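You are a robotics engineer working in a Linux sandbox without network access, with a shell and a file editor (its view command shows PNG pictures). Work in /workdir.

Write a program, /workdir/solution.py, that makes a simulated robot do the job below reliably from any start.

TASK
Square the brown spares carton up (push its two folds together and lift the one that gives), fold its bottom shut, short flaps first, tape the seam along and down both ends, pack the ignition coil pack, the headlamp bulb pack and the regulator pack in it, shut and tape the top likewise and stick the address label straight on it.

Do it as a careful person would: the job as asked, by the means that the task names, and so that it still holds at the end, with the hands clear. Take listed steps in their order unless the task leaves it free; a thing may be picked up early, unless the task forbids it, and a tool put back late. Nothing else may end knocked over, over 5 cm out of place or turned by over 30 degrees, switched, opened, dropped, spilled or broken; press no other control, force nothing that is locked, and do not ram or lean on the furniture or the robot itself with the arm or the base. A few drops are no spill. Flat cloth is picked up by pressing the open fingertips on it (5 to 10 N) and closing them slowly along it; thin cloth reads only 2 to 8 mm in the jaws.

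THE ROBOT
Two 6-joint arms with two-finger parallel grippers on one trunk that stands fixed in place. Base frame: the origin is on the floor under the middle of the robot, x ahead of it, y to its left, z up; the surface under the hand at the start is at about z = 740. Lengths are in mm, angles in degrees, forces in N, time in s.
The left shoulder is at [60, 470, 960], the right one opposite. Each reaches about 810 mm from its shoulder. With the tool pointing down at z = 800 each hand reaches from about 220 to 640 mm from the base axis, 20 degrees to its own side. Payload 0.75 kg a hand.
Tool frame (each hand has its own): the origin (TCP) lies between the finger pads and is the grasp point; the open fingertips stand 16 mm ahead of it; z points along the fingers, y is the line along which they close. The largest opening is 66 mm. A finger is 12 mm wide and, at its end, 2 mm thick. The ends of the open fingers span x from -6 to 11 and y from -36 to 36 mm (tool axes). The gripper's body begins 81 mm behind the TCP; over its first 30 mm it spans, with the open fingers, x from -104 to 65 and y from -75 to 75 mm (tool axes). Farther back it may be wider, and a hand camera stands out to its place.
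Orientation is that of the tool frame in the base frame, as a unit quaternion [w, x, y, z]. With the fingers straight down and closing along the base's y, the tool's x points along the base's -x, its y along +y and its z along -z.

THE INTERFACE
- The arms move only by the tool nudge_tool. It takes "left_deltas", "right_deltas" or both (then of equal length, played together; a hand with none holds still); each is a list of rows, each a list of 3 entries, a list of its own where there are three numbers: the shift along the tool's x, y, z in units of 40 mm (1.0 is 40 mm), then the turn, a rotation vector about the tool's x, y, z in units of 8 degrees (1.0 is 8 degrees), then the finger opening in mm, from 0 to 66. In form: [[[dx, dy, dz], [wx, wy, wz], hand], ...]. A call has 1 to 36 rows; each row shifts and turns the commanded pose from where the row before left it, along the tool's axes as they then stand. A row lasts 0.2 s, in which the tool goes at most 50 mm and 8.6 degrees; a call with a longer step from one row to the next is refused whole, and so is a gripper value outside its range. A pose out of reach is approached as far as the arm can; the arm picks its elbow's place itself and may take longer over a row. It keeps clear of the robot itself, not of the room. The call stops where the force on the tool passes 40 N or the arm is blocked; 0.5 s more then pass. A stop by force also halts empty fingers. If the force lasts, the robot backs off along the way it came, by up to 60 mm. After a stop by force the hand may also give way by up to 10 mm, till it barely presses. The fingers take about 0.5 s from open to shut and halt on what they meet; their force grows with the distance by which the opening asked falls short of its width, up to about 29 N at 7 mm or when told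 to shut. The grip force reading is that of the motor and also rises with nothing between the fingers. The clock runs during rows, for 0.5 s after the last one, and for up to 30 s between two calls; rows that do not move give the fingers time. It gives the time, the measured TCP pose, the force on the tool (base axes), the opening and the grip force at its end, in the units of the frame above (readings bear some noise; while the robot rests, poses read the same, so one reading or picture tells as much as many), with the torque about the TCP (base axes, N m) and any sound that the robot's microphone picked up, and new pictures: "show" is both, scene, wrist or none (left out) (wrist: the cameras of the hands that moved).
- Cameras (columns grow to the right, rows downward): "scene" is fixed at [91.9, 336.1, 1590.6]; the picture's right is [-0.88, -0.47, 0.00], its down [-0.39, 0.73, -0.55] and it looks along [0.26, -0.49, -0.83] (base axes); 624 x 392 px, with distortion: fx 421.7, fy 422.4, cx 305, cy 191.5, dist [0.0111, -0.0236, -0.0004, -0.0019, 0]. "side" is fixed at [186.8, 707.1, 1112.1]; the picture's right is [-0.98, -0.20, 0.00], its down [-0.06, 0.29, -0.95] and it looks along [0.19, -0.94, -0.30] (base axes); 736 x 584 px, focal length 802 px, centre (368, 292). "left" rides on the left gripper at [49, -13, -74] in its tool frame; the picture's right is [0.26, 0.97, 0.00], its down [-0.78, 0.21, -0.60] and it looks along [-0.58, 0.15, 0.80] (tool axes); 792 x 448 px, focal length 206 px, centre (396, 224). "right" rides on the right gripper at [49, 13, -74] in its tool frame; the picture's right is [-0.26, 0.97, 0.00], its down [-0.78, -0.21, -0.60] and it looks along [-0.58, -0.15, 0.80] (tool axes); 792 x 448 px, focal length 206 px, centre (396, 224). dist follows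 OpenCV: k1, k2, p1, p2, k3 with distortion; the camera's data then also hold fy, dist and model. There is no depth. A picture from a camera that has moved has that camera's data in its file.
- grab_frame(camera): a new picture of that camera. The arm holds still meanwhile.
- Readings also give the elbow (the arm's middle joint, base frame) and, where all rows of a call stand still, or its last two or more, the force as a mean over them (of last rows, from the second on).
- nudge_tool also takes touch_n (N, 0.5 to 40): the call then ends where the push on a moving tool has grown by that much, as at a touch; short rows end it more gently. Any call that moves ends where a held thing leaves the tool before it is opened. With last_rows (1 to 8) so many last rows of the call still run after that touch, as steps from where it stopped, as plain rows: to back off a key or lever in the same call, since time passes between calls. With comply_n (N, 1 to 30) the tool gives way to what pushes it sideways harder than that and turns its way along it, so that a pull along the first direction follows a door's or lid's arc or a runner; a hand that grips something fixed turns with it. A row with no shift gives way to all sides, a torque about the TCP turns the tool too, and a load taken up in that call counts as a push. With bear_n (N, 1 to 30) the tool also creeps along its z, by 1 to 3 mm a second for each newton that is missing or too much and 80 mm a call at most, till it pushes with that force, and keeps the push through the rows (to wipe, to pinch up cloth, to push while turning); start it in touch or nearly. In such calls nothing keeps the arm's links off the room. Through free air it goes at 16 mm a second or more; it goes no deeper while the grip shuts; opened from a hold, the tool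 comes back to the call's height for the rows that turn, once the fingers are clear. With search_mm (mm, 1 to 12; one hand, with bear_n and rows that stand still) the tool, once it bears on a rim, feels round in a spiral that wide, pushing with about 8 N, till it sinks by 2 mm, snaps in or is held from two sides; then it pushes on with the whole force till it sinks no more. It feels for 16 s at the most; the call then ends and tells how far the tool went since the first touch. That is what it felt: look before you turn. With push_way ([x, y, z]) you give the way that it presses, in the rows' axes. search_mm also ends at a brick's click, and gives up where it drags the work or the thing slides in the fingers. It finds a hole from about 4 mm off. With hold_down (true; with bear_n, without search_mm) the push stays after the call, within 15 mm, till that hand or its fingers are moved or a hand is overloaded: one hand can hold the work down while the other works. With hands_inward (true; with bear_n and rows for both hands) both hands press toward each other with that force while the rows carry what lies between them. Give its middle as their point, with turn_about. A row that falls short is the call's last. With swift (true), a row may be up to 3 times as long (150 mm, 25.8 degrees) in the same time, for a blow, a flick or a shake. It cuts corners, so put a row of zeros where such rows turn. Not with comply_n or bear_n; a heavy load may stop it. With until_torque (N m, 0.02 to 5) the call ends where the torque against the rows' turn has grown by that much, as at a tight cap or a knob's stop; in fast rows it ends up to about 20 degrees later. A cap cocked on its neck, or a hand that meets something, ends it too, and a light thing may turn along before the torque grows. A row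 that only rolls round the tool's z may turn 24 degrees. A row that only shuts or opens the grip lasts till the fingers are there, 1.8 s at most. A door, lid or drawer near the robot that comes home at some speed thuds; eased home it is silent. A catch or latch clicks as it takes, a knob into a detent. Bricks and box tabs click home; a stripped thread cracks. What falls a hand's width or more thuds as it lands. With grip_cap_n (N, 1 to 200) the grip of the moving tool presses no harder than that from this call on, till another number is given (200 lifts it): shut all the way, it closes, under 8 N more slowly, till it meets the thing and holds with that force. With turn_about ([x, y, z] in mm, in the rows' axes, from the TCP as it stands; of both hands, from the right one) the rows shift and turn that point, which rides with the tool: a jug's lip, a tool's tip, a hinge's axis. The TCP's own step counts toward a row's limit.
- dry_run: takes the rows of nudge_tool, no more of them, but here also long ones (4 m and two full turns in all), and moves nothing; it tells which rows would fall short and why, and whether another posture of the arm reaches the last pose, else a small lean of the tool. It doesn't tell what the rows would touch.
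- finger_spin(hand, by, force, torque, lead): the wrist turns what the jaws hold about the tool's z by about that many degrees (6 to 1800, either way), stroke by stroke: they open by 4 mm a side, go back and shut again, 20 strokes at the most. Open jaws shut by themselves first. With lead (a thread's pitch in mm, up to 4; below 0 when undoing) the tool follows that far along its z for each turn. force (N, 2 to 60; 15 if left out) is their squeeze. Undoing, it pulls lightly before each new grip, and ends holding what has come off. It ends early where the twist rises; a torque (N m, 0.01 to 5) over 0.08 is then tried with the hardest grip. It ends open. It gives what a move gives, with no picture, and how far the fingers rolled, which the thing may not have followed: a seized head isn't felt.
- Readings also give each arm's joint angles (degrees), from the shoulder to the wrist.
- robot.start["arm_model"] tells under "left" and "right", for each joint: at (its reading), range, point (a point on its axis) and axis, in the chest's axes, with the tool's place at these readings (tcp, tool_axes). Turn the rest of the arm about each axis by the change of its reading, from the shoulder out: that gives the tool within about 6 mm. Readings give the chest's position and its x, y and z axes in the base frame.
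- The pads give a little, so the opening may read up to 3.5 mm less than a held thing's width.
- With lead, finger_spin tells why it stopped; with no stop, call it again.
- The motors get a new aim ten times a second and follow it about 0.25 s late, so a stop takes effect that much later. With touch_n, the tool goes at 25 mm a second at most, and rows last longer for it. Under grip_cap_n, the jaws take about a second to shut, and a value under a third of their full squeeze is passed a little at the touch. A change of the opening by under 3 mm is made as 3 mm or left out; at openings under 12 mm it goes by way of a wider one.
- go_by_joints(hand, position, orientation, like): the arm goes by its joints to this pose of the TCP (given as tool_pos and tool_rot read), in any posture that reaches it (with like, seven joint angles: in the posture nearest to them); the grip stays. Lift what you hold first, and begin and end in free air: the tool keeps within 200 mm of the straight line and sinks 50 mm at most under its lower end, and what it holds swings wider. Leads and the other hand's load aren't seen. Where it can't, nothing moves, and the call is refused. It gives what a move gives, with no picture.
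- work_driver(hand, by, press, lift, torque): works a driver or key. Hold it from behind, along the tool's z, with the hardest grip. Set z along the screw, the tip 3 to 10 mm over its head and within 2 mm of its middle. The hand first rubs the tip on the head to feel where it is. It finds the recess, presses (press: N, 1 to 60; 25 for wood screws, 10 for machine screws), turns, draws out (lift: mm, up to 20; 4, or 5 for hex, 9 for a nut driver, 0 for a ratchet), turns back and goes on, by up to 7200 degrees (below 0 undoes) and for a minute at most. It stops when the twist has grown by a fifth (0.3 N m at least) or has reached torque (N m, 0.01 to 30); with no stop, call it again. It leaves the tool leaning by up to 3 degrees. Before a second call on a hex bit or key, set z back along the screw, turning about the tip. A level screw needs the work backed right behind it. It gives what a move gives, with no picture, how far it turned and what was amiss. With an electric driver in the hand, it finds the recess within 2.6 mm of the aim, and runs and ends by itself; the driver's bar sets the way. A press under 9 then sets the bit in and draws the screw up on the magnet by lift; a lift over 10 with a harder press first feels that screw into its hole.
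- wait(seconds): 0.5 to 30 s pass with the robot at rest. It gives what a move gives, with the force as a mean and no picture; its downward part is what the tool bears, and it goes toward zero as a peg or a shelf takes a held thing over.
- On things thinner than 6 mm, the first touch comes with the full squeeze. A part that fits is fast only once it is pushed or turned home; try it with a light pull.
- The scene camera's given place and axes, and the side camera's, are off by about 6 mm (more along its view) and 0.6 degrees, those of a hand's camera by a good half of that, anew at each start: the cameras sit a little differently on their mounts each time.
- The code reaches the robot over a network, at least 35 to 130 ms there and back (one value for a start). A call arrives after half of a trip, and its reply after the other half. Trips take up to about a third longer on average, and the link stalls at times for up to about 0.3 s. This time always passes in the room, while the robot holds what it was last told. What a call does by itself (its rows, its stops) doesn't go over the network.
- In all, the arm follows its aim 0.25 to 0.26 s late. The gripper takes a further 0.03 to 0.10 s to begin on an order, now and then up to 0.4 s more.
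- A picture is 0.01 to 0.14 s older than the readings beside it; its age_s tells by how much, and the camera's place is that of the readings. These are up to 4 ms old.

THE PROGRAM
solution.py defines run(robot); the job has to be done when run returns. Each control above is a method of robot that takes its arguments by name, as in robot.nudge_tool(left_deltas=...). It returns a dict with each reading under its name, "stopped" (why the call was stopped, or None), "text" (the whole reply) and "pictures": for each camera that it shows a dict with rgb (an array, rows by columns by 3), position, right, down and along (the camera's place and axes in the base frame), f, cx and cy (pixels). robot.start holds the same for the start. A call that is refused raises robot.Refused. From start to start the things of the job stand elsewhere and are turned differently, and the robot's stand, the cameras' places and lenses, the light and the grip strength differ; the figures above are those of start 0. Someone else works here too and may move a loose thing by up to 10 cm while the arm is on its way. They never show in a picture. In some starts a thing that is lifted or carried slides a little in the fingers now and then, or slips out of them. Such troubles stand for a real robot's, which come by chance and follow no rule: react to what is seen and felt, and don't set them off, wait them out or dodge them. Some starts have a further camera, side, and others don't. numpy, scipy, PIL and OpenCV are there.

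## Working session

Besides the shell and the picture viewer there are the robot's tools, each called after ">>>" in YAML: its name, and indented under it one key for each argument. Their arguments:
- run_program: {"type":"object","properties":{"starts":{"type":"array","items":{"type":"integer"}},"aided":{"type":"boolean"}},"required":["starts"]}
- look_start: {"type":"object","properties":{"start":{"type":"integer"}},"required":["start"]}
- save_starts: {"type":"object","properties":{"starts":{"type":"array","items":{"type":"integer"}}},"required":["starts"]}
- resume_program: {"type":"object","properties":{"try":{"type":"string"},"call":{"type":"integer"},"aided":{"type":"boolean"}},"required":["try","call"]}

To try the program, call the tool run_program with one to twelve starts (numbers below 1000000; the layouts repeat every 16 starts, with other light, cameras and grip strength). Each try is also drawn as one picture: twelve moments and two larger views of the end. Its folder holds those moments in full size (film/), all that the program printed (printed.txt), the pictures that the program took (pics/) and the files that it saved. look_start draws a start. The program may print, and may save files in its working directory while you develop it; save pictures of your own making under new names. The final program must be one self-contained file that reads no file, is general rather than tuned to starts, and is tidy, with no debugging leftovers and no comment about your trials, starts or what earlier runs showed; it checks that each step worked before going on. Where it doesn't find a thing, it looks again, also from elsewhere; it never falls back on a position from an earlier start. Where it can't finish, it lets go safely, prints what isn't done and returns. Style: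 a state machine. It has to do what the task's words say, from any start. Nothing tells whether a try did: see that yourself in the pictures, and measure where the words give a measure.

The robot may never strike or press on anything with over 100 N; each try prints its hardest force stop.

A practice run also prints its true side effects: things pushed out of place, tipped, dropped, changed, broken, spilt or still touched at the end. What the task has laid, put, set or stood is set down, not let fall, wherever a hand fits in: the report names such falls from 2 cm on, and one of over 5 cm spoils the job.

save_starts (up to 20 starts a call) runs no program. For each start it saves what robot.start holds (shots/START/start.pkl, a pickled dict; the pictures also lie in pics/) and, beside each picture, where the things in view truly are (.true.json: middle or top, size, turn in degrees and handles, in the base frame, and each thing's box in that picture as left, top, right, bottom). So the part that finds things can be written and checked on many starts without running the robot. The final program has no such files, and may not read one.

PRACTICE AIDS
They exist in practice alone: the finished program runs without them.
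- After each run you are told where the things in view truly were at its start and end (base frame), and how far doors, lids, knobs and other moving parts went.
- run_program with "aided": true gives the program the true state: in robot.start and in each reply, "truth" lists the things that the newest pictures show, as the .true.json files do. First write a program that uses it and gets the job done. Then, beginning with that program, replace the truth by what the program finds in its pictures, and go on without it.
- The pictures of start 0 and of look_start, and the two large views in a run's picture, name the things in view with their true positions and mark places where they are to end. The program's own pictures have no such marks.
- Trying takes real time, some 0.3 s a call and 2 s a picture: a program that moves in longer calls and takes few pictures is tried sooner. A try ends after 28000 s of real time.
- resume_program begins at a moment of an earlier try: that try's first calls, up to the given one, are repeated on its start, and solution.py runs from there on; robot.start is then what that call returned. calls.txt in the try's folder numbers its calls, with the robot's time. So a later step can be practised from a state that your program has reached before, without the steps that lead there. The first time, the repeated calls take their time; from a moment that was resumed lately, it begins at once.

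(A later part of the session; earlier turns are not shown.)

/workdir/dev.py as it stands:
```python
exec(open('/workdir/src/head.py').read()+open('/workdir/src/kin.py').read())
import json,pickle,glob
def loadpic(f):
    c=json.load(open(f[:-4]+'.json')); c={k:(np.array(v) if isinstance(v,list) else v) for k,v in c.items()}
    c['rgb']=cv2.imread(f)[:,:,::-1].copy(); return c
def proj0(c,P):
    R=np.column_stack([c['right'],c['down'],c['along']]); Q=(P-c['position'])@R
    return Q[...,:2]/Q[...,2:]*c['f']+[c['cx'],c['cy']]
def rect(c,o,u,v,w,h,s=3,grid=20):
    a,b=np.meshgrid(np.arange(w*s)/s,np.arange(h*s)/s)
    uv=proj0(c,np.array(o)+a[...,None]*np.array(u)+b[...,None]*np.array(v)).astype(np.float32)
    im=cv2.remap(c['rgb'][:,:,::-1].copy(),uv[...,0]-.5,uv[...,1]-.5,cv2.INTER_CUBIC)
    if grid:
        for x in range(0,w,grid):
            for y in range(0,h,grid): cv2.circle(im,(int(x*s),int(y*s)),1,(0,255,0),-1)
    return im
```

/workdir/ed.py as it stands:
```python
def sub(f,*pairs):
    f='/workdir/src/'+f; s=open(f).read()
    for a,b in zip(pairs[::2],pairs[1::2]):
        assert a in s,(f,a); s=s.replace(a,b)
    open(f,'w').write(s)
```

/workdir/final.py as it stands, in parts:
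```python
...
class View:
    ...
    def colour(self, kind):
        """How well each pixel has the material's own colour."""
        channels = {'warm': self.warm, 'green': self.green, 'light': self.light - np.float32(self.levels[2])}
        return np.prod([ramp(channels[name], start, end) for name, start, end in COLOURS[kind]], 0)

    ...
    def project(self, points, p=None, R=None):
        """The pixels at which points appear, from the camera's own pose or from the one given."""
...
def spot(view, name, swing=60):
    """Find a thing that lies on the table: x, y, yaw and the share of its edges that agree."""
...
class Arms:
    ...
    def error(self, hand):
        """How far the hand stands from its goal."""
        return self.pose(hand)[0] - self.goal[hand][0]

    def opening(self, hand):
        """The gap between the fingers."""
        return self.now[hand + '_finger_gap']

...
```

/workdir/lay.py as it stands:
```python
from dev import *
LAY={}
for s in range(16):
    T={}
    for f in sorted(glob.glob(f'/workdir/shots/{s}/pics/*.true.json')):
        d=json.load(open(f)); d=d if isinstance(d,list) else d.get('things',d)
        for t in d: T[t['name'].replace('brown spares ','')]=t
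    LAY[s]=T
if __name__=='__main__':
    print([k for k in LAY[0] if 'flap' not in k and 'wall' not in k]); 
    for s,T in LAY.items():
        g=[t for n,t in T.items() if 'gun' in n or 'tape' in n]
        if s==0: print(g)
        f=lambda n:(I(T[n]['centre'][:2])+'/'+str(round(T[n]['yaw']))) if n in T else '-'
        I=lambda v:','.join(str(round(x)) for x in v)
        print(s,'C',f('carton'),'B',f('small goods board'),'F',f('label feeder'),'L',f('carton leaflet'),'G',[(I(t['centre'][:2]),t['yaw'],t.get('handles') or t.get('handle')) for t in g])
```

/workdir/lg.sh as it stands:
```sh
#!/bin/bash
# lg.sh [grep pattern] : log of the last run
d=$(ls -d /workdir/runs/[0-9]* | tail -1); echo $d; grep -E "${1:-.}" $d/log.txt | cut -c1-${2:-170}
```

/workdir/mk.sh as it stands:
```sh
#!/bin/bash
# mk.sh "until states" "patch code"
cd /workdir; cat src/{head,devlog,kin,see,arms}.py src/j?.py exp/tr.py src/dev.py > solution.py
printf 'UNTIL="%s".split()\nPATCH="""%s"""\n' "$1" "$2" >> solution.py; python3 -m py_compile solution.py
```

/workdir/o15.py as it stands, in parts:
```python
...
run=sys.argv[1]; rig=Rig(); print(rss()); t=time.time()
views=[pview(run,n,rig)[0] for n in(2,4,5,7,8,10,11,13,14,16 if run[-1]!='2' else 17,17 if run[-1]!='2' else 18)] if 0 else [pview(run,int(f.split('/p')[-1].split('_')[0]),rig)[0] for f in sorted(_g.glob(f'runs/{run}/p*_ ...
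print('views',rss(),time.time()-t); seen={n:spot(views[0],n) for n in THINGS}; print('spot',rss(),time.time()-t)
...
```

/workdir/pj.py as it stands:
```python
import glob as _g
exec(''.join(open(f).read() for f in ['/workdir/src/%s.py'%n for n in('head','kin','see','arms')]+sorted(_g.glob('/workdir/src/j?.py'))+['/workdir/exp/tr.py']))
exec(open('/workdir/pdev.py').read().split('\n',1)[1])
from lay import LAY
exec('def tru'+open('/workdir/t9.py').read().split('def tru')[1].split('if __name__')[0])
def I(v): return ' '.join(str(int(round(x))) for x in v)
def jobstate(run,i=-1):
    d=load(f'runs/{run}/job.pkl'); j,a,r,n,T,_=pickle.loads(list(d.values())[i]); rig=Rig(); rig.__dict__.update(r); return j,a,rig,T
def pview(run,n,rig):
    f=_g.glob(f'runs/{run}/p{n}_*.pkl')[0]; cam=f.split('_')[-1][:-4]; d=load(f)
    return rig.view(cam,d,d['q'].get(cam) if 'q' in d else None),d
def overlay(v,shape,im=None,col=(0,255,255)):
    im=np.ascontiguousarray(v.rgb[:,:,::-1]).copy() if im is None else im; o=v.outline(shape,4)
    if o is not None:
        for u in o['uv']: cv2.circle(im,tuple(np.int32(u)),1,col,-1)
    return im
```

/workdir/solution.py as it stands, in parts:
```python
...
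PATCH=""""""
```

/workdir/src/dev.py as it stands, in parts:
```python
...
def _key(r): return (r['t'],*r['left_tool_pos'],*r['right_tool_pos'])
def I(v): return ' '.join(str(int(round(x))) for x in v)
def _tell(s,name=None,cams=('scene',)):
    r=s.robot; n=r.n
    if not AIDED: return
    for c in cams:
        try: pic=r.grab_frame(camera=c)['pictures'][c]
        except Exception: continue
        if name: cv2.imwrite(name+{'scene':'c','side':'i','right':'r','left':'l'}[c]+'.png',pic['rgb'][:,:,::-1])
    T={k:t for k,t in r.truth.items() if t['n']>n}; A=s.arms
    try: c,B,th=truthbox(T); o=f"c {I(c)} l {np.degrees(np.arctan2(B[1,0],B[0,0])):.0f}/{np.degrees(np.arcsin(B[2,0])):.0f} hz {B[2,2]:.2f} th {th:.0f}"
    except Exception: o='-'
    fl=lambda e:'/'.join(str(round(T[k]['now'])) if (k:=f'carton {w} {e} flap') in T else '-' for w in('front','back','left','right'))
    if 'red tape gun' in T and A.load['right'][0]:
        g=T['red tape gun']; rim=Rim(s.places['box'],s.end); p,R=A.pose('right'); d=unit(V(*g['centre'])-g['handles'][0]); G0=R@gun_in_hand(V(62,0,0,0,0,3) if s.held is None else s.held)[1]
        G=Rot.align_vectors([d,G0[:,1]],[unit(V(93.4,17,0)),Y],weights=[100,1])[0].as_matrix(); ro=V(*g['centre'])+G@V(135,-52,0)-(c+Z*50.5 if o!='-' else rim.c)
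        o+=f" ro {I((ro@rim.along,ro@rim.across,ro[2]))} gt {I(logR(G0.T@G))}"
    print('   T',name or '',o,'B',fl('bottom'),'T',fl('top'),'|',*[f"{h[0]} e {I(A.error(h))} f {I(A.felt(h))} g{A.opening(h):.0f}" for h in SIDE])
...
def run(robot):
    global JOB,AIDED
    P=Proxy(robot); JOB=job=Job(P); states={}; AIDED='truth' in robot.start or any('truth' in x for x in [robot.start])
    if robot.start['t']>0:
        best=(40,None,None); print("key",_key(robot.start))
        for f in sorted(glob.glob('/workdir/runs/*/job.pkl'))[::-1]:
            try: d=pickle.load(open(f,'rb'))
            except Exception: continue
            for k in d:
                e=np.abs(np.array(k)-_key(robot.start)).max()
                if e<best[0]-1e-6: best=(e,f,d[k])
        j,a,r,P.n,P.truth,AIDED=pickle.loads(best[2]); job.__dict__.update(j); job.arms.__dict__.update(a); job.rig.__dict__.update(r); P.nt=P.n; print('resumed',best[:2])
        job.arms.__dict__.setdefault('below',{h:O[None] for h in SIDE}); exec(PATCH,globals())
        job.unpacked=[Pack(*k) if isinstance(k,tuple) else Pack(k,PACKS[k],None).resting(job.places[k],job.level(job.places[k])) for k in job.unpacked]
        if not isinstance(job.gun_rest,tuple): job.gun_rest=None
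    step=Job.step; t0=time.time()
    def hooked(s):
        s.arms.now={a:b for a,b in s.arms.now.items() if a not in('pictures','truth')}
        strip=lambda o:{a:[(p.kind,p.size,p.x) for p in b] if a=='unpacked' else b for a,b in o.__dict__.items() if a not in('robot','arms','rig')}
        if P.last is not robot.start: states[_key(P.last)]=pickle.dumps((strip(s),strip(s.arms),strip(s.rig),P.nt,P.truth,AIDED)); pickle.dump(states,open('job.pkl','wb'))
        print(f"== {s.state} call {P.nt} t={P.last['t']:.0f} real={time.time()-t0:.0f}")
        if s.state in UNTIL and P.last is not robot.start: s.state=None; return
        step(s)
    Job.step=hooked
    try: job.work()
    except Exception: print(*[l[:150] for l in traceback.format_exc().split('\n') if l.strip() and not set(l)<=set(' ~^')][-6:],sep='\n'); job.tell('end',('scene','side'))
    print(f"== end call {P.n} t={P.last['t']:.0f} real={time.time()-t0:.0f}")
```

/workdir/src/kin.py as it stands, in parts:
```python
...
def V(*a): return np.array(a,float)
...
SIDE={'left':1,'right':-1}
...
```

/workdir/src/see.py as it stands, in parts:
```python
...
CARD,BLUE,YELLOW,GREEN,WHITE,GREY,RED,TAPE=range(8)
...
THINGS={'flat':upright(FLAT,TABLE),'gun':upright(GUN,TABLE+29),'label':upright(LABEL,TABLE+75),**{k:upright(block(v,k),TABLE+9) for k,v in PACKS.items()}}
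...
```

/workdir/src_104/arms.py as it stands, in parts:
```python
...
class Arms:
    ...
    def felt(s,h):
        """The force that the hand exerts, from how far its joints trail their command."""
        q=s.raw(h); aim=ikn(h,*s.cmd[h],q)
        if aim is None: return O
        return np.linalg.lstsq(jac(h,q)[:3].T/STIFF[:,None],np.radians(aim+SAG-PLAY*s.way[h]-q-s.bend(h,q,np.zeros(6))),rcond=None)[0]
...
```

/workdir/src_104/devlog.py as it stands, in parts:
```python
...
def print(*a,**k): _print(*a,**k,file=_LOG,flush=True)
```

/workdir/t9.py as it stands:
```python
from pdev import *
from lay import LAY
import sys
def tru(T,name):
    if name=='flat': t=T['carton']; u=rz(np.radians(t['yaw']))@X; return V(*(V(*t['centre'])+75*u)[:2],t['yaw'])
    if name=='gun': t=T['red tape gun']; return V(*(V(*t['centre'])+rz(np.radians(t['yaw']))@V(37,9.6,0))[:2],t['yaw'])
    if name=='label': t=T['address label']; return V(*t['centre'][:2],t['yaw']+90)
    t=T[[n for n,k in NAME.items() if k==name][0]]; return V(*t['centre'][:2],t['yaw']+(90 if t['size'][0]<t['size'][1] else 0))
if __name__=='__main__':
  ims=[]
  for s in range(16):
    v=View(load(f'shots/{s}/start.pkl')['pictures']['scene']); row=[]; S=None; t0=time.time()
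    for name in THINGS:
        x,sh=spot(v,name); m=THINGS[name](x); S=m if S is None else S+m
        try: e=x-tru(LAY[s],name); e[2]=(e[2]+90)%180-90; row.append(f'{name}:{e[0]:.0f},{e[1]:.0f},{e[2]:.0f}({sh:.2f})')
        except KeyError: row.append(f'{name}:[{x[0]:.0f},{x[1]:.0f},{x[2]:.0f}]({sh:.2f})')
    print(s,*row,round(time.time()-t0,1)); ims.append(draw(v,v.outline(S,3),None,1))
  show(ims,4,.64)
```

```bash
cd /workdir && cat > o23.py <<'EOF'
from pj import *
import sys
run=sys.argv[1]; j,a,rig,T=jobstate(run,0)
fs=sorted(_g.glob(f'runs/{run}/p*_*.pkl'),key=lambda f:int(f.split('/p')[-1].split('_')[0])); n=int(fs[0].split('/p')[-1].split('_')[0])
v,d=pview(run,n,rig); print(v.levels)
ims=[v.rgb[:,:,::-1]]+[np.repeat(np.uint8(v.colour(k)*255)[:,:,None],3,2) for k in(GREEN,)]
cv2.imwrite('v/m.png',np.hstack(ims))
for name,P in(('green',(429,176,785)),('wrong',(228,112,785))):
    uv=v.project(V(*P)); x,y=uv.astype(int); print(name,uv,np.round(v.warm[y-4:y+5:2,x-8:x+9:4],2).tolist(),np.round(v.green[y-4:y+5:2,x-8:x+9:4],2).tolist())
print({k:np.round(spot(v,k)[1],2) for k in THINGS})
EOF
python3 o23.py 112_start33; grep -v '>>' runs/112_start33/log.txt | grep -A9 -m1 '== swing' | cut -c1-140;  grep -v '>>' runs/112_start33/log.txt | grep -A1 '== flip' | grep found | cut -c1-50
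```

```text
== swing call 162 t=352 real=533
   found 172 [362.5, -184.8, -44.8, 87.5, 90.1, 89.7, 90.0, 90.0] [1.  0.9] 0.52
== flip call 176 t=368 real=552
   found 180 [384.6, -175.2, -15.2, 89.0, 90.1, 89.7, 90.0, 90.0] [1.  0.8] 0.55
== swing call 177 t=374 real=561
   found 184 [387.2, -175.8, -15.5, 86.7, 87.4, 89.7, 90.0, 90.0] [0.9 0.8] 0.49
== flip call 188 t=394 real=586
   found 192 [384.6, -177.2, -15.1, 87.9, 87.1, 88.8, 90.0, 90.0] [1.  0.9] 0.61
== swing call 189 t=400 real=595
   found 196 [386.5, -177.6, -15.5, 87.0, 85.9, 89.2, 90.0, 90.0] [0.9 0.8] 0.52
   found 180 [384.6, -175.2, -15.2, 89.0, 90.1, 89
   found 192 [384.6, -177.2, -15.1, 87.9, 87.1, 88
   found 204 [384.3, -177.6, -14.8, 87.4, 86.0, 88
   found 216 [383.7, -176.5, -14.0, 87.6, 85.7, 87
   found 228 [384.4, -177.3, -13.2, 87.4, 84.5, 87
   found 240 [384.1, -177.5, -12.6, 87.4, 84.3, 87
   found 252 [384.4, -177.7, -12.4, 87.4, 84.3, 87
   found 264 [384.0, -178.2, -12.1, 87.7, 84.1, 87
   found 276 [384.0, -177.5, -11.8, 87.4, 84.5, 87
   found 288 [383.4, -178.1, -11.3, 87.7, 84.0, 87
   found 300 [383.3, -178.0, -10.9, 87.6, 83.8, 87
   found 312 [383.4, -178.0, -10.6, 87.6, 83.9, 87
   found 324 [382.6, -178.0, -10.1, 87.6, 83.9, 87
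   found 336 [383.1, -177.2, -10.1, 87.9, 84.0, 87
   found 348 [383.1, -176.6, -9.9, 87.5, 83.6, 87.
   found 360 [383.8, -176.8, -9.8, 87.8, 84.5, 87.Traceback (most recent call last):
  File "/workdir/o23.py", line 4, in <module>
    fs=sorted(_g.glob(f'runs/{run}/p*_*.pkl'),key=lambda f:int(f.split('/p')[-1].split('_')[0])); n=int(fs[0].split('/p')[-1].split('_')[0])
              ^^
NameError: name '_g' is not defined
```

View /workdir/v/m.png

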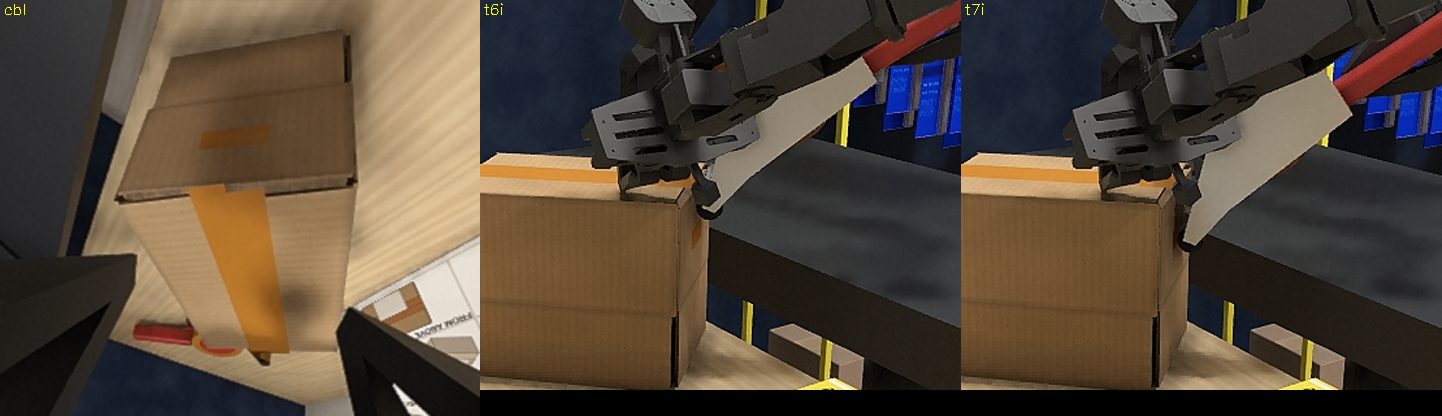

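```bash
cd /workdir && sed -i 's/^import sys/import sys, glob as _g/' o23.py && python3 o23.py 112_start33; for d in runs/112_*; do echo -n "${d##*start}: "; grep -A2 -m1 '== flip' $d/log.txt | grep found | cut -c13-36; done; echo
```

```text
[0.4 0.1 5. ]
green [372.  144.8] [[0.12999999523162842, -0.20000000298023224, -0.41999998688697815, -0.5299999713897705, -0.4699999988079071], [0.009999999776482582, -0.3700000047683716, -0.5299999713897705, -0.4699999988079071, -0.5], [-0.25, -0.4399999976158142, -0.5199999809265137, -0.49000000953674316, -0.4699999988079071], [-0.3799999952316284, -0.5600000023841858, -0.46000000834465027, -0.5, -0.5400000214576721], [-0.46000000834465027, -0.5099999904632568, -0.4699999988079071, -0.47999998927116394, -0.6399999856948853]] [[0.029999999329447746, 0.12999999523162842, 0.12999999523162842, 0.3199999928474426, 0.23000000417232513], [0.10000000149011612, 0.07999999821186066, 0.3499999940395355, 0.23000000417232513, 0.27000001072883606], [0.11999999731779099, 0.1599999964237213, 0.33000001311302185, 0.27000001072883606, 0.2199999988079071], [0.07999999821186066, 0.38999998569488525, 0.20999999344348907, 0.2800000011920929, 0.3400000035762787], [0.20999999344348907, 0.28999999165534973, 0.2199999988079071, 0.23999999463558197, 0.5]]
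wrong [295.4 124.7] [[-0.3700000047683716, -1.409999966621399, -1.9199999570846558, -1.3899999856948853, -0.550000011920929], [-0.36000001430511475, -1.5099999904632568, -1.9900000095367432, -1.3899999856948853, -0.5199999809265137], [-0.30000001192092896, -1.309999942779541, -2.009999990463257, -1.3899999856948853, -0.5199999809265137], [-0.27000001072883606, -1.149999976158142, -1.9700000286102295, -1.340000033378601, -0.5400000214576721], [-0.23000000417232513, -1.0199999809265137, -1.9700000286102295, -1.190000057220459, -0.5799999833106995]] [[0.14000000059604645, 0.6800000071525574, 0.949999988079071, 0.6800000071525574, 0.2199999988079071], [0.09000000357627869, 0.7400000095367432, 0.9800000190734863, 0.6800000071525574, 0.20999999344348907], [0.05000000074505806, 0.6299999952316284, 0.9900000095367432, 0.6800000071525574, 0.20000000298023224], [0.03999999910593033, 0.550000011920929, 0.9700000286102295, 0.6600000262260437, 0.20999999344348907], [0.03999999910593033, 0.49000000953674316, 0.9700000286102295, 0.5699999928474426, 0.23000000417232513]]
{'flat': np.float64(0.91), 'gun': np.float64(0.72), 'label': np.float64(0.92), 1: np.float64(0.72), 2: np.float64(0.62), 3: np.float64(0.49)}
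32:  [389.2, -177.6, 1.4, 88
33:  [384.6, -175.2, -15.2, 
34:  [385.5, -180.2, 0.1, 88
35:  [382.1, -178.9, 2.6, 88
36:  [386.3, -82.2, 3.2, 87.
37: 38:  [382.3, -177.5, 1.1, 86
39:  [381.5, -129.4, 3.5, 88
40: 41:  [383.8, -185.9, 2.5, 88
42:  [380.8, -188.1, 4.3, 87
43:  [379.9, -182.6, -1.5, 8
```

View /workdir/v/m.png

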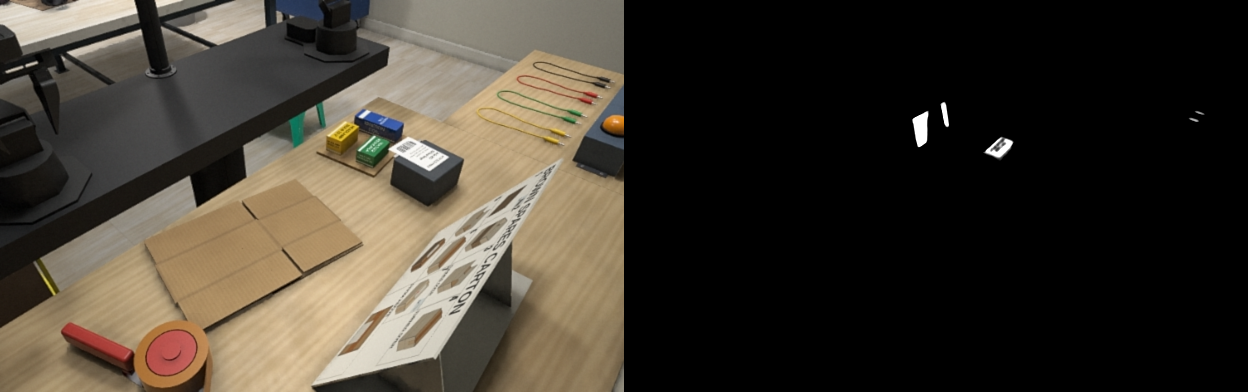

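```bash
cd /workdir && grep -v '>>' runs/112_start37/log.txt | head -34 | cut -c1-200; echo; grep -v '>>' runs/112_start40/log.txt | sed -n '14,34p' | cut -c1-150; echo; grep -A70 -m1 '== pack' runs/112_start43/log.txt | cut -c1-130 | grep -v "== recover"
```

```text
== survey call 0 t=0 real=0
   cal flat:469 -195 -85 gun:497 -447 19 label:586 213 -8 1:402 262 -6 2:347 160 84 3:435 150 84 | 86 59 75 84 22 66 9 56 11 69 9 | q 0 0 0 -1 -2 2 , 0 2 -1 -2 1 0
survey: the pictures do not agree
== recover call 16 t=36 real=70
== survey call 21 t=52 real=81
   cal flat:468 -195 -85 gun:495 -445 18 label:586 212 -8 1:403 261 -6 2:347 159 84 3:435 150 84 | 85 58 26 76 24 66 33 58 32 69 36 | q 0 0 0 -1 -2 2 , 0 0 0 -1 0 0
survey: the pictures do not agree
== recover call 37 t=92 real=132
== survey call 42 t=106 real=143
   cal flat:463 -199 -85 gun:488 -451 18 label:584 207 -9 1:402 259 -7 2:344 157 83 3:433 147 83 | 86 59 79 82 72 64 47 56 46 71 39 | q 1 0 0 -1 -2 2 , 0 1 0 -1 1 0
== draw_near call 58 t=146 real=195
goal [ 405.  -179.   -91.4] 9.997296322250085
   found 64 [462.7, -196.7, -86.0] [1.  0.9] 0.63
   found 69 [412.3, -186.3, -91.1] [1.6 1.2] 0.75
== square call 70 t=177 real=228
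   found 74 [411.6, -187.4, -91.1] [1.1 0.8] 0.63
plan 7.388819285206992 70 0 0
gave 14 370.83893946361314 8.46121119526481
== upend call 87 t=216 real=284
   found 91 [409.9, -183.3, -92.0, 82.1] [0.8 1.2] 0.58
== place_box call 97 t=234 real=308
== short_flaps call 100 t=240 real=315
   found 104 [361.1, -172.5, -46.9, 79.3, 2.6, 0.9, 1.0, -3.0] [0.8 0.8] 0.56
== crease_short call 111 t=261 real=346
   found 115 [395.1, -215.7, -36.8, 89.6, 3.5, 0.3, 43.9, 39.0] [0.9 1. ] 0.49
== crease_short call 112 t=265 real=356
   found 119 [394.9, -214.9, -36.6, 89.4, 2.5, 0.9, 43.8, 41.8] [1. 1.] 0.42
  STOP 124 stopped in row 8 (right hand): the held thing left the tool; the commanded pose is now the measured one
== crease_short call 127 t=291 real=391
   found 131 [391.9, -223.6, -33.0, 87.3, 2.6, 0.7, 43.0, 98.2] [0.9 1. ] 0.41
crease_short: the fingers do not get down beside the end wall
== recover call 134 t=303 real=409
== spread call 137 t=308 real=414
   found 141 [389.0, -223.7, -33.6, 87.7, -0.4, 0.9, 41.7, 96.4] [0.9 0.9] 0.46

   found 63 [348.6, -176.2, -46.5, 86.9, 2.4, 0.3, 46.2, 45.0] [1.  0.9] 0.48
  STOP 68 stopped in row 8 (right hand): the held thing left the tool; the commanded pose is now the measured one
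== crease_short call 71 t=164 real=229
   found 75 [347.7, -182.4, -43.3, 87.1, 2.0, 0.2, 44.3, 97.7] [0.9 0.9] 0.52
crease_short: the fingers do not get down beside the end wall
== recover call 78 t=175 real=246
== spread call 81 t=180 real=253
   found 85 [351.2, -190.9, -43.2, 87.4, 1.1, -1.2, 49.7, 106.6] [0.9 0.9] 0.53
== short_flaps call 92 t=197 real=274
   found 96 [347.3, -189.6, -43.3, 86.0, -1.7, -3.3, 49.6, 104.2] [0.8 0.8] 0.59
short_flaps: the short flaps were missed
== recover call 99 t=210 real=290
== spread call 102 t=214 real=296
   found 106 [345.0, -189.5, -45.9, 87.8, 1.7, -4.2, 49.8, 107.8] [0.9 0.9] 0.59
   found 117 [340.1, -192.9, -46.3, 87.5, 4.3, -2.6, 49.5, 102.8] [0.9 0.9] 0.5
== short_flaps call 124 t=250 real=346
   found 128 [331.4, -194.5, -45.9, 86.1, 2.6, -4.1, 48.3, 97.0] [0.8 0.8] 0.6
== shift_box call 125 t=256 real=356
   found 132 [331.4, -197.3, -46.6, 88.2, 3.5, -3.4, 49.2, 99.4] [0.9 0.9] 0.51
== place_box call 135 t=271 real=373
== short_flaps call 138 t=277 real=381

== pack call 216 t=460 real=691
relay left 9 341 223 177 770 0 0 [15.  0. 20.] 430 10 240 761 0 0
   found 219 [341.0, 223.3, 176.9] [1.  1.1] 0.82
  STOP 226 stopped in row 5 (left hand): the held thing left the tool; the commanded pose is now the measured one
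pack: what was held has left the fingers
== find_pack call 229 t=481 real=714
   inside 0.0
tumbled 359 204 6 772 -2 3 > 358 205 6 772 -1 -4 [125.  42.  45.] 0.8 ['292 117 87', '382 112 -93']
== pack call 238 t=502 real=736
relay left 10 358 205 186 772 0 0 [15.  0. 20.] 430 10 240 762 0 0
   found 243 [357.7, 205.3, 185.7] [1.1 1.1] 0.56
   held 251 [16.5  1.6 20.2] 0.67
== pack call 254 t=529 real=767
   found 257 [425.3, 7.7, 420.9] [1.2 1.4] 0.51
== stow call 263 t=542 real=780
   held 265 [20.3 14.7 10.8] 0.55
   found 268 [383.2, -181.8, -46.1, 93.2, 1.1, -0.3, -2.6, 1.6] [1.1 1.2] 0.54
   inside 0.117
== pack call 276 t=560 real=809
   found 280 [291.4, 119.9, 87.1] [1.1 1.1] 0.74
== stow call 286 t=571 real=820
   held 288 [16.9 -0.8  8.7] 0.55
   found 291 [382.3, -181.7, -45.5, 93.2, -0.5, 1.0, -2.6, 1.1] [1.1 1.2] 0.51
   inside 0.072
== pack call 299 t=591 real=851
relay left 15 382 112 -93 767 0 0 [15.  0. 20.] 350 90 60 767 0 0
   found 303 [380.6, 112.1, -92.9] [1.1 1.1] 0.92
   held 311 [14.8 -1.3 20. ] 0.8
== pack call 314 t=616 real=883
   found 317 [348.5, 93.1, 61.2] [1.1 1.1] 0.74
  STOP 323 stopped in row 4 (right hand): the held thing left the tool; the commanded pose is now the measured one
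pack: what was held has left the fingers
== find_pack call 326 t=635 real=900
   inside 0.0
tumbled 344 90 61 773 0 32 > 345 89 60 770 1 27 [80. 36. 50.] 0.68 []
== pack call 335 t=652 real=918
   found 339 [346.5, 84.6, 60.2, 784.5, -4.3, 24.2] [1.2 1.1] 0.48
pack: the pack is not in the fingers
== find_pack call 347 t=673 real=936
   inside 0.0
tumbled 343 91 62 773 -2 32 > 345 89 60 770 1 27 [80. 36. 50.] 0.68 []
== pack call 356 t=690 real=954
   found 360 [347.8, 86.8, 61.3, 782.6, 0.4, 24.0] [1.1 1.1] 0.5
pack: the pack is not in the fingers
== finish call 365 t=706 real=968
Not done: packing, folding the top, taping the top, sticking the label on straight
== end call 369 t=718 real=978
```

```bash
cd /workdir && ./mk.sh "recover long_flaps" "AIDED=True"; cat > o24.py <<'EOF'
from pj import *
import sys, glob
run=sys.argv[1]; j,a,rig,T=jobstate(run,int(sys.argv[2]))
ims=[]
for n in map(int,sys.argv[3:]):
    v,d=pview(run,n,rig); print(n,v.name,np.round(v.levels,2)); ims.append(cv2.resize(v.rgb[:,:,::-1],(660,374)))
cv2.imwrite('v/m.png',np.vstack([np.hstack(ims[i:i+2]) for i in range(0,len(ims),2)]))
EOF
ls runs/112_start37 | grep '^p[0-9]' | sort -V | head -11 | tr '\n' ' '; python3 o24.py 112_start37 0 4 5 8 11
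```

```text
p2_scene.pkl p4_left.pkl p5_right.pkl p7_left.pkl p8_right.pkl p10_left.pkl p11_right.pkl p13_left.pkl p14_right.pkl p17_left.pkl p18_right.pkl 4 left [0.5 0.1 4.9]
5 right [0.4 0.1 5.1]
8 right [0.4 0.1 5.1]
11 right [0.4 0.1 5.1]
```

View /workdir/v/m.png

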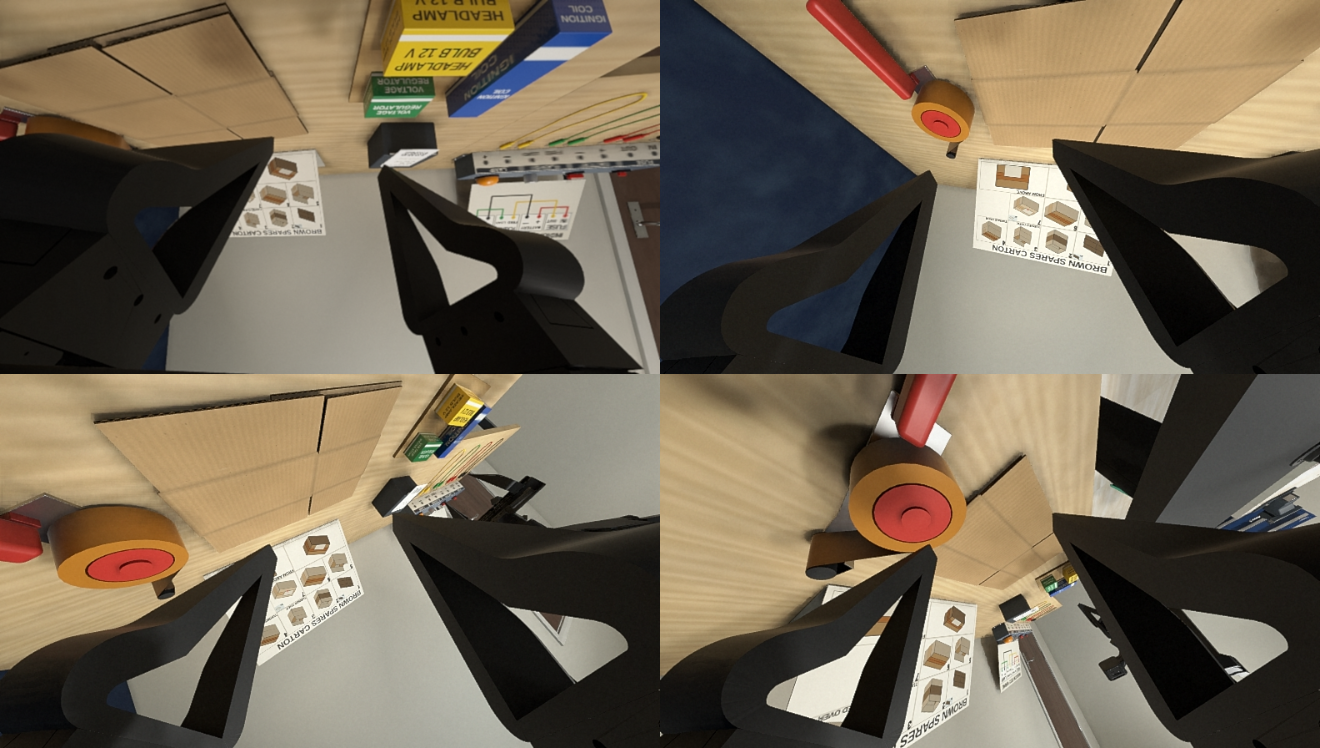

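>>> resume_program:
  try: "112_start40"
  call: 71
  aided: true

```text
start 40: the program ran to its end; ended at 187 s after 18 calls; force stops 0; side effects: none; picture: runs/113_start40/film.png
truly, at the start (base frame, mm): brown spares carton middle [386.0, -200.0, 742.0], turned -93.0 degrees; ignition coil pack middle [346.0, 239.0, 770.0], turned -97.0 degrees; brown spares carton inside top [341.0, -197.0, 818.0], turned -93.0 degrees; headlamp bulb pack middle [288.0, 138.0, 771.0], turned -97.0 degrees; regulator pack middle [378.0, 127.0, 767.0], turned -97.0 degrees; address label middle [508.0, 98.0, 815.0], turned -115.0 degrees; brown spares carton left wall middle [388.0, -165.0, 748.0], turned to 2.0 degrees (shut 90.0, open 0.0); brown spares carton left bottom flap middle [303.0, -160.0, 748.0], turned to 0.0 degrees (shut 90.0, open 0.0); brown spares carton front bottom flap middle [297.0, -195.0, 742.0], turned to 0.0 degrees (shut 90.0, open 0.0); brown spares carton left top flap middle [473.0, -170.0, 748.0], turned to 0.0 degrees (shut 90.0, open 0.0); brown spares carton back wall middle [377.0, -350.0, 751.0], turned to 178.0 degrees (shut 90.0, open 0.0); brown spares carton back bottom flap middle [288.0, -344.0, 751.0], turned to 0.0 degrees (shut 90.0, open 0.0); brown spares carton front top flap middle [474.0, -206.0, 742.0], turned to 0.0 degrees (shut 90.0, open 0.0); small goods board middle [338.0, 172.0, 744.0], turned -97.0 degrees; brown spares carton back top flap middle [465.0, -355.0, 751.0], turned to 0.0 degrees (shut 90.0, open 0.0); label feeder middle [531.0, 87.0, 777.0], turned -115.0 degrees
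truly, at the end (base frame, mm): brown spares carton middle [288.0, -243.0, 866.0], turned -43.0 degrees; ignition coil pack middle [346.0, 239.0, 770.0], turned -97.0 degrees; brown spares carton inside top [341.0, -187.0, 911.0], turned -43.0 degrees; headlamp bulb pack middle [288.0, 138.0, 771.0], turned -97.0 degrees; regulator pack middle [378.0, 127.0, 767.0], turned -97.0 degrees; address label middle [508.0, 98.0, 815.0], turned -115.0 degrees; brown spares carton left bottom flap middle [287.0, -139.0, 905.0], turned to 102.2 degrees (shut 90.0, open 0.0); brown spares carton back bottom flap middle [399.0, -134.0, 955.0], turned to -2.3 degrees (shut 90.0, open 0.0); brown spares carton front bottom flap middle [288.0, -243.0, 955.0], turned to -0.1 degrees (shut 90.0, open 0.0); brown spares carton left wall middle [261.0, -113.0, 866.0], turned to 87.4 degrees (shut 90.0, open 0.0); brown spares carton back wall middle [398.0, -135.0, 866.0], turned to 92.6 degrees (shut 90.0, open 0.0); brown spares carton right bottom flap middle [399.0, -239.0, 905.0], turned to 102.9 degrees (shut 90.0, open 0.0); brown spares carton left top flap middle [261.0, -113.0, 782.0], turned to 0.0 degrees (shut 90.0, open 0.0); brown spares carton right wall middle [425.0, -265.0, 866.0], turned to 87.4 degrees (shut 90.0, open 0.0); brown spares carton back top flap middle [397.0, -136.0, 778.0], turned to 0.8 degrees (shut 90.0, open 0.0); brown spares carton front top flap middle [288.0, -243.0, 778.0], turned to 0.5 degrees (shut 90.0, open 0.0)
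truly, parts that move: brown spares carton left wall turns from 90 (shut) to 0 (open) degrees: 2 at the start, 2 to 135 on the way, 87.4 at the end; brown spares carton left bottom flap turns from 90 (shut) to 0 (open) degrees: 0 at the start, 0 to 172 on the way, 102.2 at the end; brown spares carton front bottom flap turns from 90 (shut) to 0 (open) degrees: 0 at the start, -1.1 to 0.8 on the way, -0.1 at the end; brown spares carton left top flap turns from 90 (shut) to 0 (open) degrees: 0 at the start, 0 to 0 on the way, 0 at the end; brown spares carton back wall turns from 90 (shut) to 0 (open) degrees: 178 at the start, 45 to 178 on the way, 92.6 at the end; brown spares carton back bottom flap turns from 90 (shut) to 0 (open) degrees: 0 at the start, -7.9 to 0 on the way, -2.3 at the end; brown spares carton front top flap turns from 90 (shut) to 0 (open) degrees: 0 at the start, 0 to 1.5 on the way, 0.5 at the end; brown spares carton back top flap turns from 90 (shut) to 0 (open) degrees: 0 at the start, 0 to 2.4 on the way, 0.8 at the end
```

```bash
cd /workdir && ./lg.sh . 200; grep "cal " runs/112_start40/log.txt | cut -c1-220; sed -n '8,14p' runs/112_start40/log.txt | cut -c1-120; for r in 102 104 105; do grep -h -A4 '== crease_short' runs/${r}_*/log.txt | grep -E "T  c" | sed -E 's/.*\| l e [-0-9 ]* f [-0-9 ]* g[0-9]* //' | tr '\n' ';' | cut -c1-1500; echo; done 2>/dev/null | tail -2
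```

```text
/workdir/runs/113_start40
key (163.6, 264.1, 46.5, 1169.4, 421.8, -254.8, 1022.8)
resumed (np.float64(0.19999999999998863), '/workdir/runs/112_start40/job.pkl')
== crease_short call 71 t=164 real=0
   found 75 [346.6, -183.5, -43.6, 87.7, 1.4, -0.6, 43.9, 95.5] [0.9 0.9] 0.52
   T  c 342 -188 866 l -44/-0 hz -1.00 th 87 B 0/-2/42/123 T 0/1/0/- | l e 0 -1 -2 f -1 1 1 g66 r e 0 3 -2 f 0 0 0 g46
   T  c 341 -189 866 l -44/-0 hz -1.00 th 87 B 0/-2/108/103 T 0/1/0/- | l e -1 0 -2 f 0 1 0 g66 r e -4 3 2 f 2 0 -5 g46
   T  c 341 -189 866 l -44/-0 hz -1.00 th 87 B 0/-2/125/103 T 0/1/0/- | l e -1 0 -2 f 0 1 0 g66 r e -3 2 3 f 3 2 -8 g46
  STOP 83 stopped in row 8 (right hand): the held thing left the tool; the commanded pose is now the measured one
   T d-1 c 347 -192 866 l -43/-0 hz -1.00 th 87 B 0/-2/172/103 T 0/1/0/- | l e -1 0 -2 f -1 2 0 g66 r e 0 0 0 f 0 -1 -1 g7
   T  c 343 -189 866 l -43/-0 hz -1.00 th 87 B 0/-2/102/103 T 0/1/0/- | l e -1 0 -2 f -1 2 0 g66 r e -1 1 -1 f 0 -2 2 g46
== long_flaps call 88 t=187 real=36
== end call 89 t=187 real=36
   cal flat:386 -271 -93 gun:464 -514 18 label:508 103 -24 1:345 241 -6 2:289 140 -96 3:365 160 85 | 75 67 77 74 72 44 62 66 50 73 54 | q -2 0 0 4 1 1 , -1 1 -1 5 -1 0
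== upend call 35 t=93 real=130
   found 39 [379.2, -277.8, -93.4, 82.3] [0.9 1.1] 0.55
== place_box call 45 t=109 real=152
== short_flaps call 48 t=115 real=160
   found 52 [355.3, -179.9, -45.8, 79.8, -0.6, 2.5, 6.5, 4.3] [0.9 0.9] 0.63
== crease_short call 59 t=136 real=189
   found 63 [348.6, -176.2, -46.5, 86.9, 2.4, 0.3, 46.2, 45.0] [1.  0.9] 0.48
```

```bash
cd /workdir && python3 - <<'EOF'
from ed import sub
sub('dev.py',"best=(40,None,None); print(\"key\",_key(robot.start))","best=(1e9 if 'PEEK' in PATCH else 40,None,None)",
"    if not AIDED: return\n","""    if not AIDED and not (name or '').startswith('tr'):
        A=s.arms; return print('   U',name or '',*[f"{h[0]} e {I(A.error(h))} f {I(A.felt(h))} g{A.opening(h):.0f}" for h in SIDE])
""","        job.unpacked=[Pack","        if 'PEEK' in PATCH: return\n        job.unpacked=[Pack")
EOF
./mk.sh "" "PEEK=AIDED=True; JOB.tell('x',('scene','side','right','left'))"; grep -n "^ *7[6-9]" runs/112_start40/calls.txt | cut -c1-200
```

```text
76:76 171.2 s nudge_tool
77:77 172.2 s nudge_tool
78:78 175.2 s nudge_tool
79:79 176.3 s nudge_tool
```

>>> resume_program:
  try: "112_start40"
  call: 78
  aided: true

```text
start 40: the program ran to its end; ended at 176 s after 4 calls; force stops 0; side effects: pk carton left is still touched; pk carton left bottom is still touched; picture: runs/114_start40/film.png
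truly, at the start (base frame, mm): brown spares carton middle [386.0, -200.0, 742.0], turned -93.0 degrees; ignition coil pack middle [346.0, 239.0, 770.0], turned -97.0 degrees; brown spares carton inside top [341.0, -197.0, 818.0], turned -93.0 degrees; headlamp bulb pack middle [288.0, 138.0, 771.0], turned -97.0 degrees; regulator pack middle [378.0, 127.0, 767.0], turned -97.0 degrees; address label middle [508.0, 98.0, 815.0], turned -115.0 degrees; brown spares carton left wall middle [388.0, -165.0, 748.0], turned to 2.0 degrees (shut 90.0, open 0.0); brown spares carton left bottom flap middle [303.0, -160.0, 748.0], turned to 0.0 degrees (shut 90.0, open 0.0); brown spares carton front bottom flap middle [297.0, -195.0, 742.0], turned to 0.0 degrees (shut 90.0, open 0.0); brown spares carton left top flap middle [473.0, -170.0, 748.0], turned to 0.0 degrees (shut 90.0, open 0.0); brown spares carton back wall middle [377.0, -350.0, 751.0], turned to 178.0 degrees (shut 90.0, open 0.0); brown spares carton back bottom flap middle [288.0, -344.0, 751.0], turned to 0.0 degrees (shut 90.0, open 0.0); brown spares carton front top flap middle [474.0, -206.0, 742.0], turned to 0.0 degrees (shut 90.0, open 0.0); small goods board middle [338.0, 172.0, 744.0], turned -97.0 degrees; brown spares carton back top flap middle [465.0, -355.0, 751.0], turned to 0.0 degrees (shut 90.0, open 0.0); label feeder middle [531.0, 87.0, 777.0], turned -115.0 degrees
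truly, at the end (base frame, mm): brown spares carton middle [289.0, -238.0, 866.0], turned -44.0 degrees; ignition coil pack middle [346.0, 239.0, 770.0], turned -97.0 degrees; brown spares carton inside top [342.0, -183.0, 911.0], turned -44.0 degrees; headlamp bulb pack middle [288.0, 138.0, 771.0], turned -97.0 degrees; regulator pack middle [378.0, 127.0, 767.0], turned -97.0 degrees; address label middle [508.0, 98.0, 815.0], turned -115.0 degrees; brown spares carton left bottom flap middle [290.0, -135.0, 911.0], turned to 93.1 degrees (shut 90.0, open 0.0); brown spares carton left wall middle [264.0, -107.0, 866.0], turned to 87.4 degrees (shut 90.0, open 0.0); brown spares carton back bottom flap middle [401.0, -131.0, 955.0], turned to -2.3 degrees (shut 90.0, open 0.0); brown spares carton front bottom flap middle [289.0, -238.0, 955.0], turned to -0.1 degrees (shut 90.0, open 0.0); brown spares carton back wall middle [400.0, -132.0, 866.0], turned to 92.6 degrees (shut 90.0, open 0.0); brown spares carton left top flap middle [264.0, -107.0, 781.0], turned to 0.0 degrees (shut 90.0, open 0.0); brown spares carton right bottom flap middle [399.0, -236.0, 905.0], turned to 102.9 degrees (shut 90.0, open 0.0); brown spares carton back top flap middle [398.0, -135.0, 778.0], turned to 4.8 degrees (shut 90.0, open 0.0); brown spares carton front top flap middle [287.0, -240.0, 778.0], turned to -3.5 degrees (shut 90.0, open 0.0); brown spares carton right wall middle [425.0, -263.0, 866.0], turned to 87.4 degrees (shut 90.0, open 0.0)
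truly, parts that move: brown spares carton left wall turns from 90 (shut) to 0 (open) degrees: 2 at the start, 2 to 87.4 on the way, 87.4 at the end; brown spares carton left bottom flap turns from 90 (shut) to 0 (open) degrees: 0 at the start, 0 to 93.1 on the way, 93.1 at the end; brown spares carton front bottom flap turns from 90 (shut) to 0 (open) degrees: 0 at the start, -0.1 to 0.5 on the way, -0.1 at the end; brown spares carton left top flap turns from 90 (shut) to 0 (open) degrees: 0 at the start, 0 to 0 on the way, 0 at the end; brown spares carton back wall turns from 90 (shut) to 0 (open) degrees: 178 at the start, 92.6 to 178 on the way, 92.6 at the end; brown spares carton back bottom flap turns from 90 (shut) to 0 (open) degrees: 0 at the start, -2.3 to 0 on the way, -2.3 at the end; brown spares carton front top flap turns from 90 (shut) to 0 (open) degrees: 0 at the start, -3.5 to 0.3 on the way, -3.5 at the end; brown spares carton back top flap turns from 90 (shut) to 0 (open) degrees: 0 at the start, 0 to 4.8 on the way, 4.8 at the end
```

```bash
cd /workdir && ./lg.sh . 200; cat pv.py | head -20; python3 pv.py 2 xc:150,100,450,330,2 xr:0,0,792,448,0.9 xl:200,0,600,330,1.4
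```

```text
/workdir/runs/114_start40
resumed (np.float64(0.20000000000000284), '/workdir/runs/112_start40/job.pkl')
   T x c 344 -185 866 l -44/-0 hz -1.00 th 87 B 0/-2/93/103 T -4/5/0/- | l e -1 0 -2 f -1 1 0 g66 r e 2 4 13 f 2 2 -16 g46
import sys,cv2,numpy as np,glob,os
# pv.py ncol name[:x0,y0,x1,y1[,scale]] ...   (names in last run or RUN=nnn); default crops by camera letter
d=sorted(glob.glob('/workdir/runs/'+os.environ.get('RUN','')+'*'))[-1]; ims=[]
D={'c':(150,0,490,300,1.3),'i':(130,60,620,450,1),'r':(130,0,660,448,.87),'l':(130,0,660,448,.87)}
for a in sys.argv[2:]:
    n,_,c=a.partition(':'); im=cv2.imread(f'{d}/{n}.png')
    if im is None: continue
    c=[float(x) for x in c.split(',')] if c else D.get(n[-1],(0,0,999,999,1)); x0,y0,x1,y1=map(int,c[:4]); k=c[4] if len(c)>4 else 1
    im=cv2.resize(im[y0:y1,x0:x1],None,fx=k,fy=k,interpolation=cv2.INTER_CUBIC if k>=1 else cv2.INTER_AREA); cv2.putText(im,n,(3,14),0,.5,(0,255,255),1); ims.append(im)
nc=int(sys.argv[1]); h=max(i.shape[0] for i in ims); rows=[np.hstack([np.pad(i,((0,h-i.shape[0]),(0,0),(0,0))) for i in ims[k:k+nc]]) for k in range(0,len(ims),nc)]
w=max(r.shape[1] for r in rows); cv2.imwrite('/workdir/v/m.png',np.vstack([np.pad(r,((0,0),(0,w-r.shape[1]),(0,0))) for r in rows]))
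```

View /workdir/v/m.png

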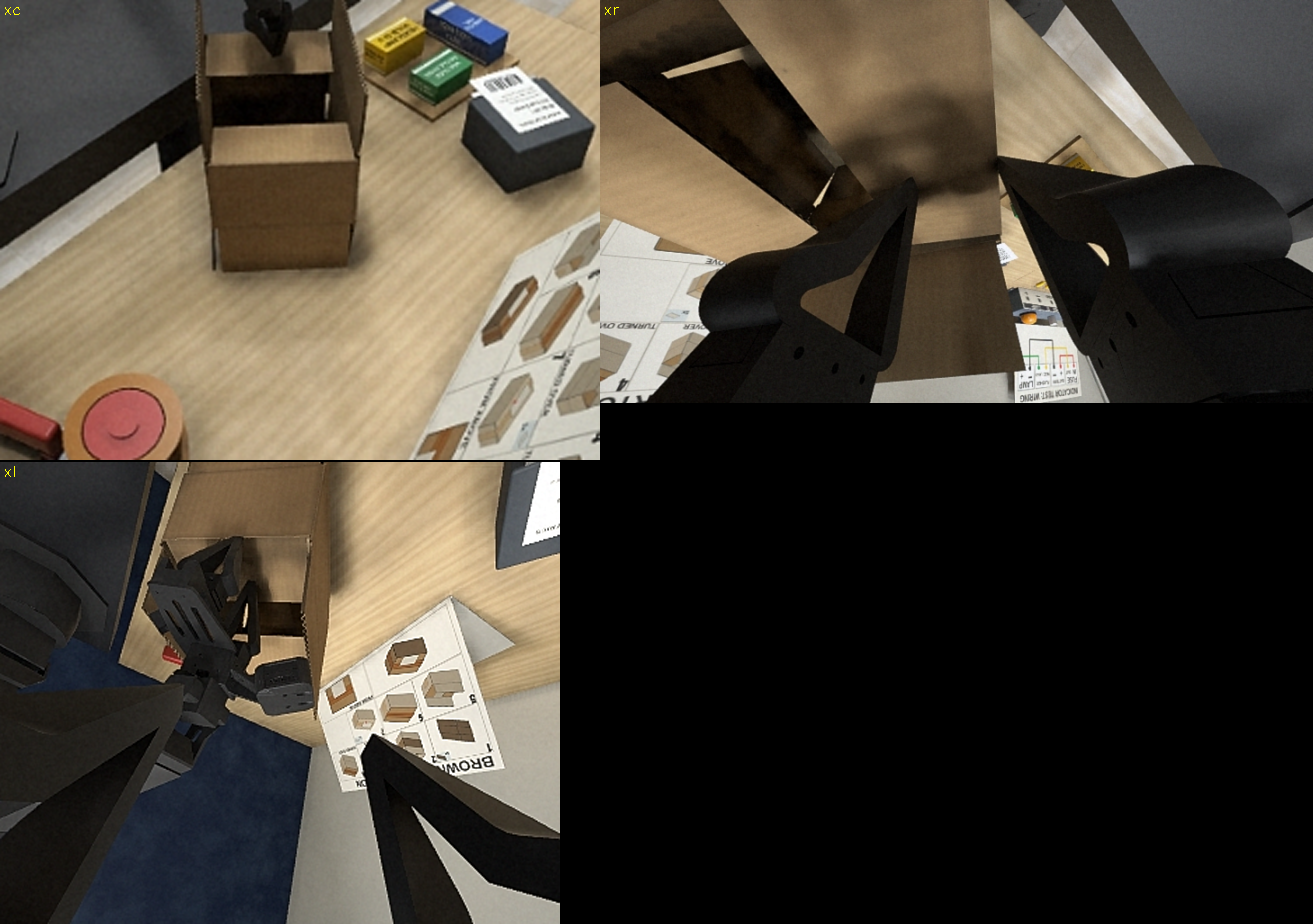

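```bash
cd /workdir && ./mk.sh "recover crease_short" "AIDED=True"
```

```text
(no output)
```

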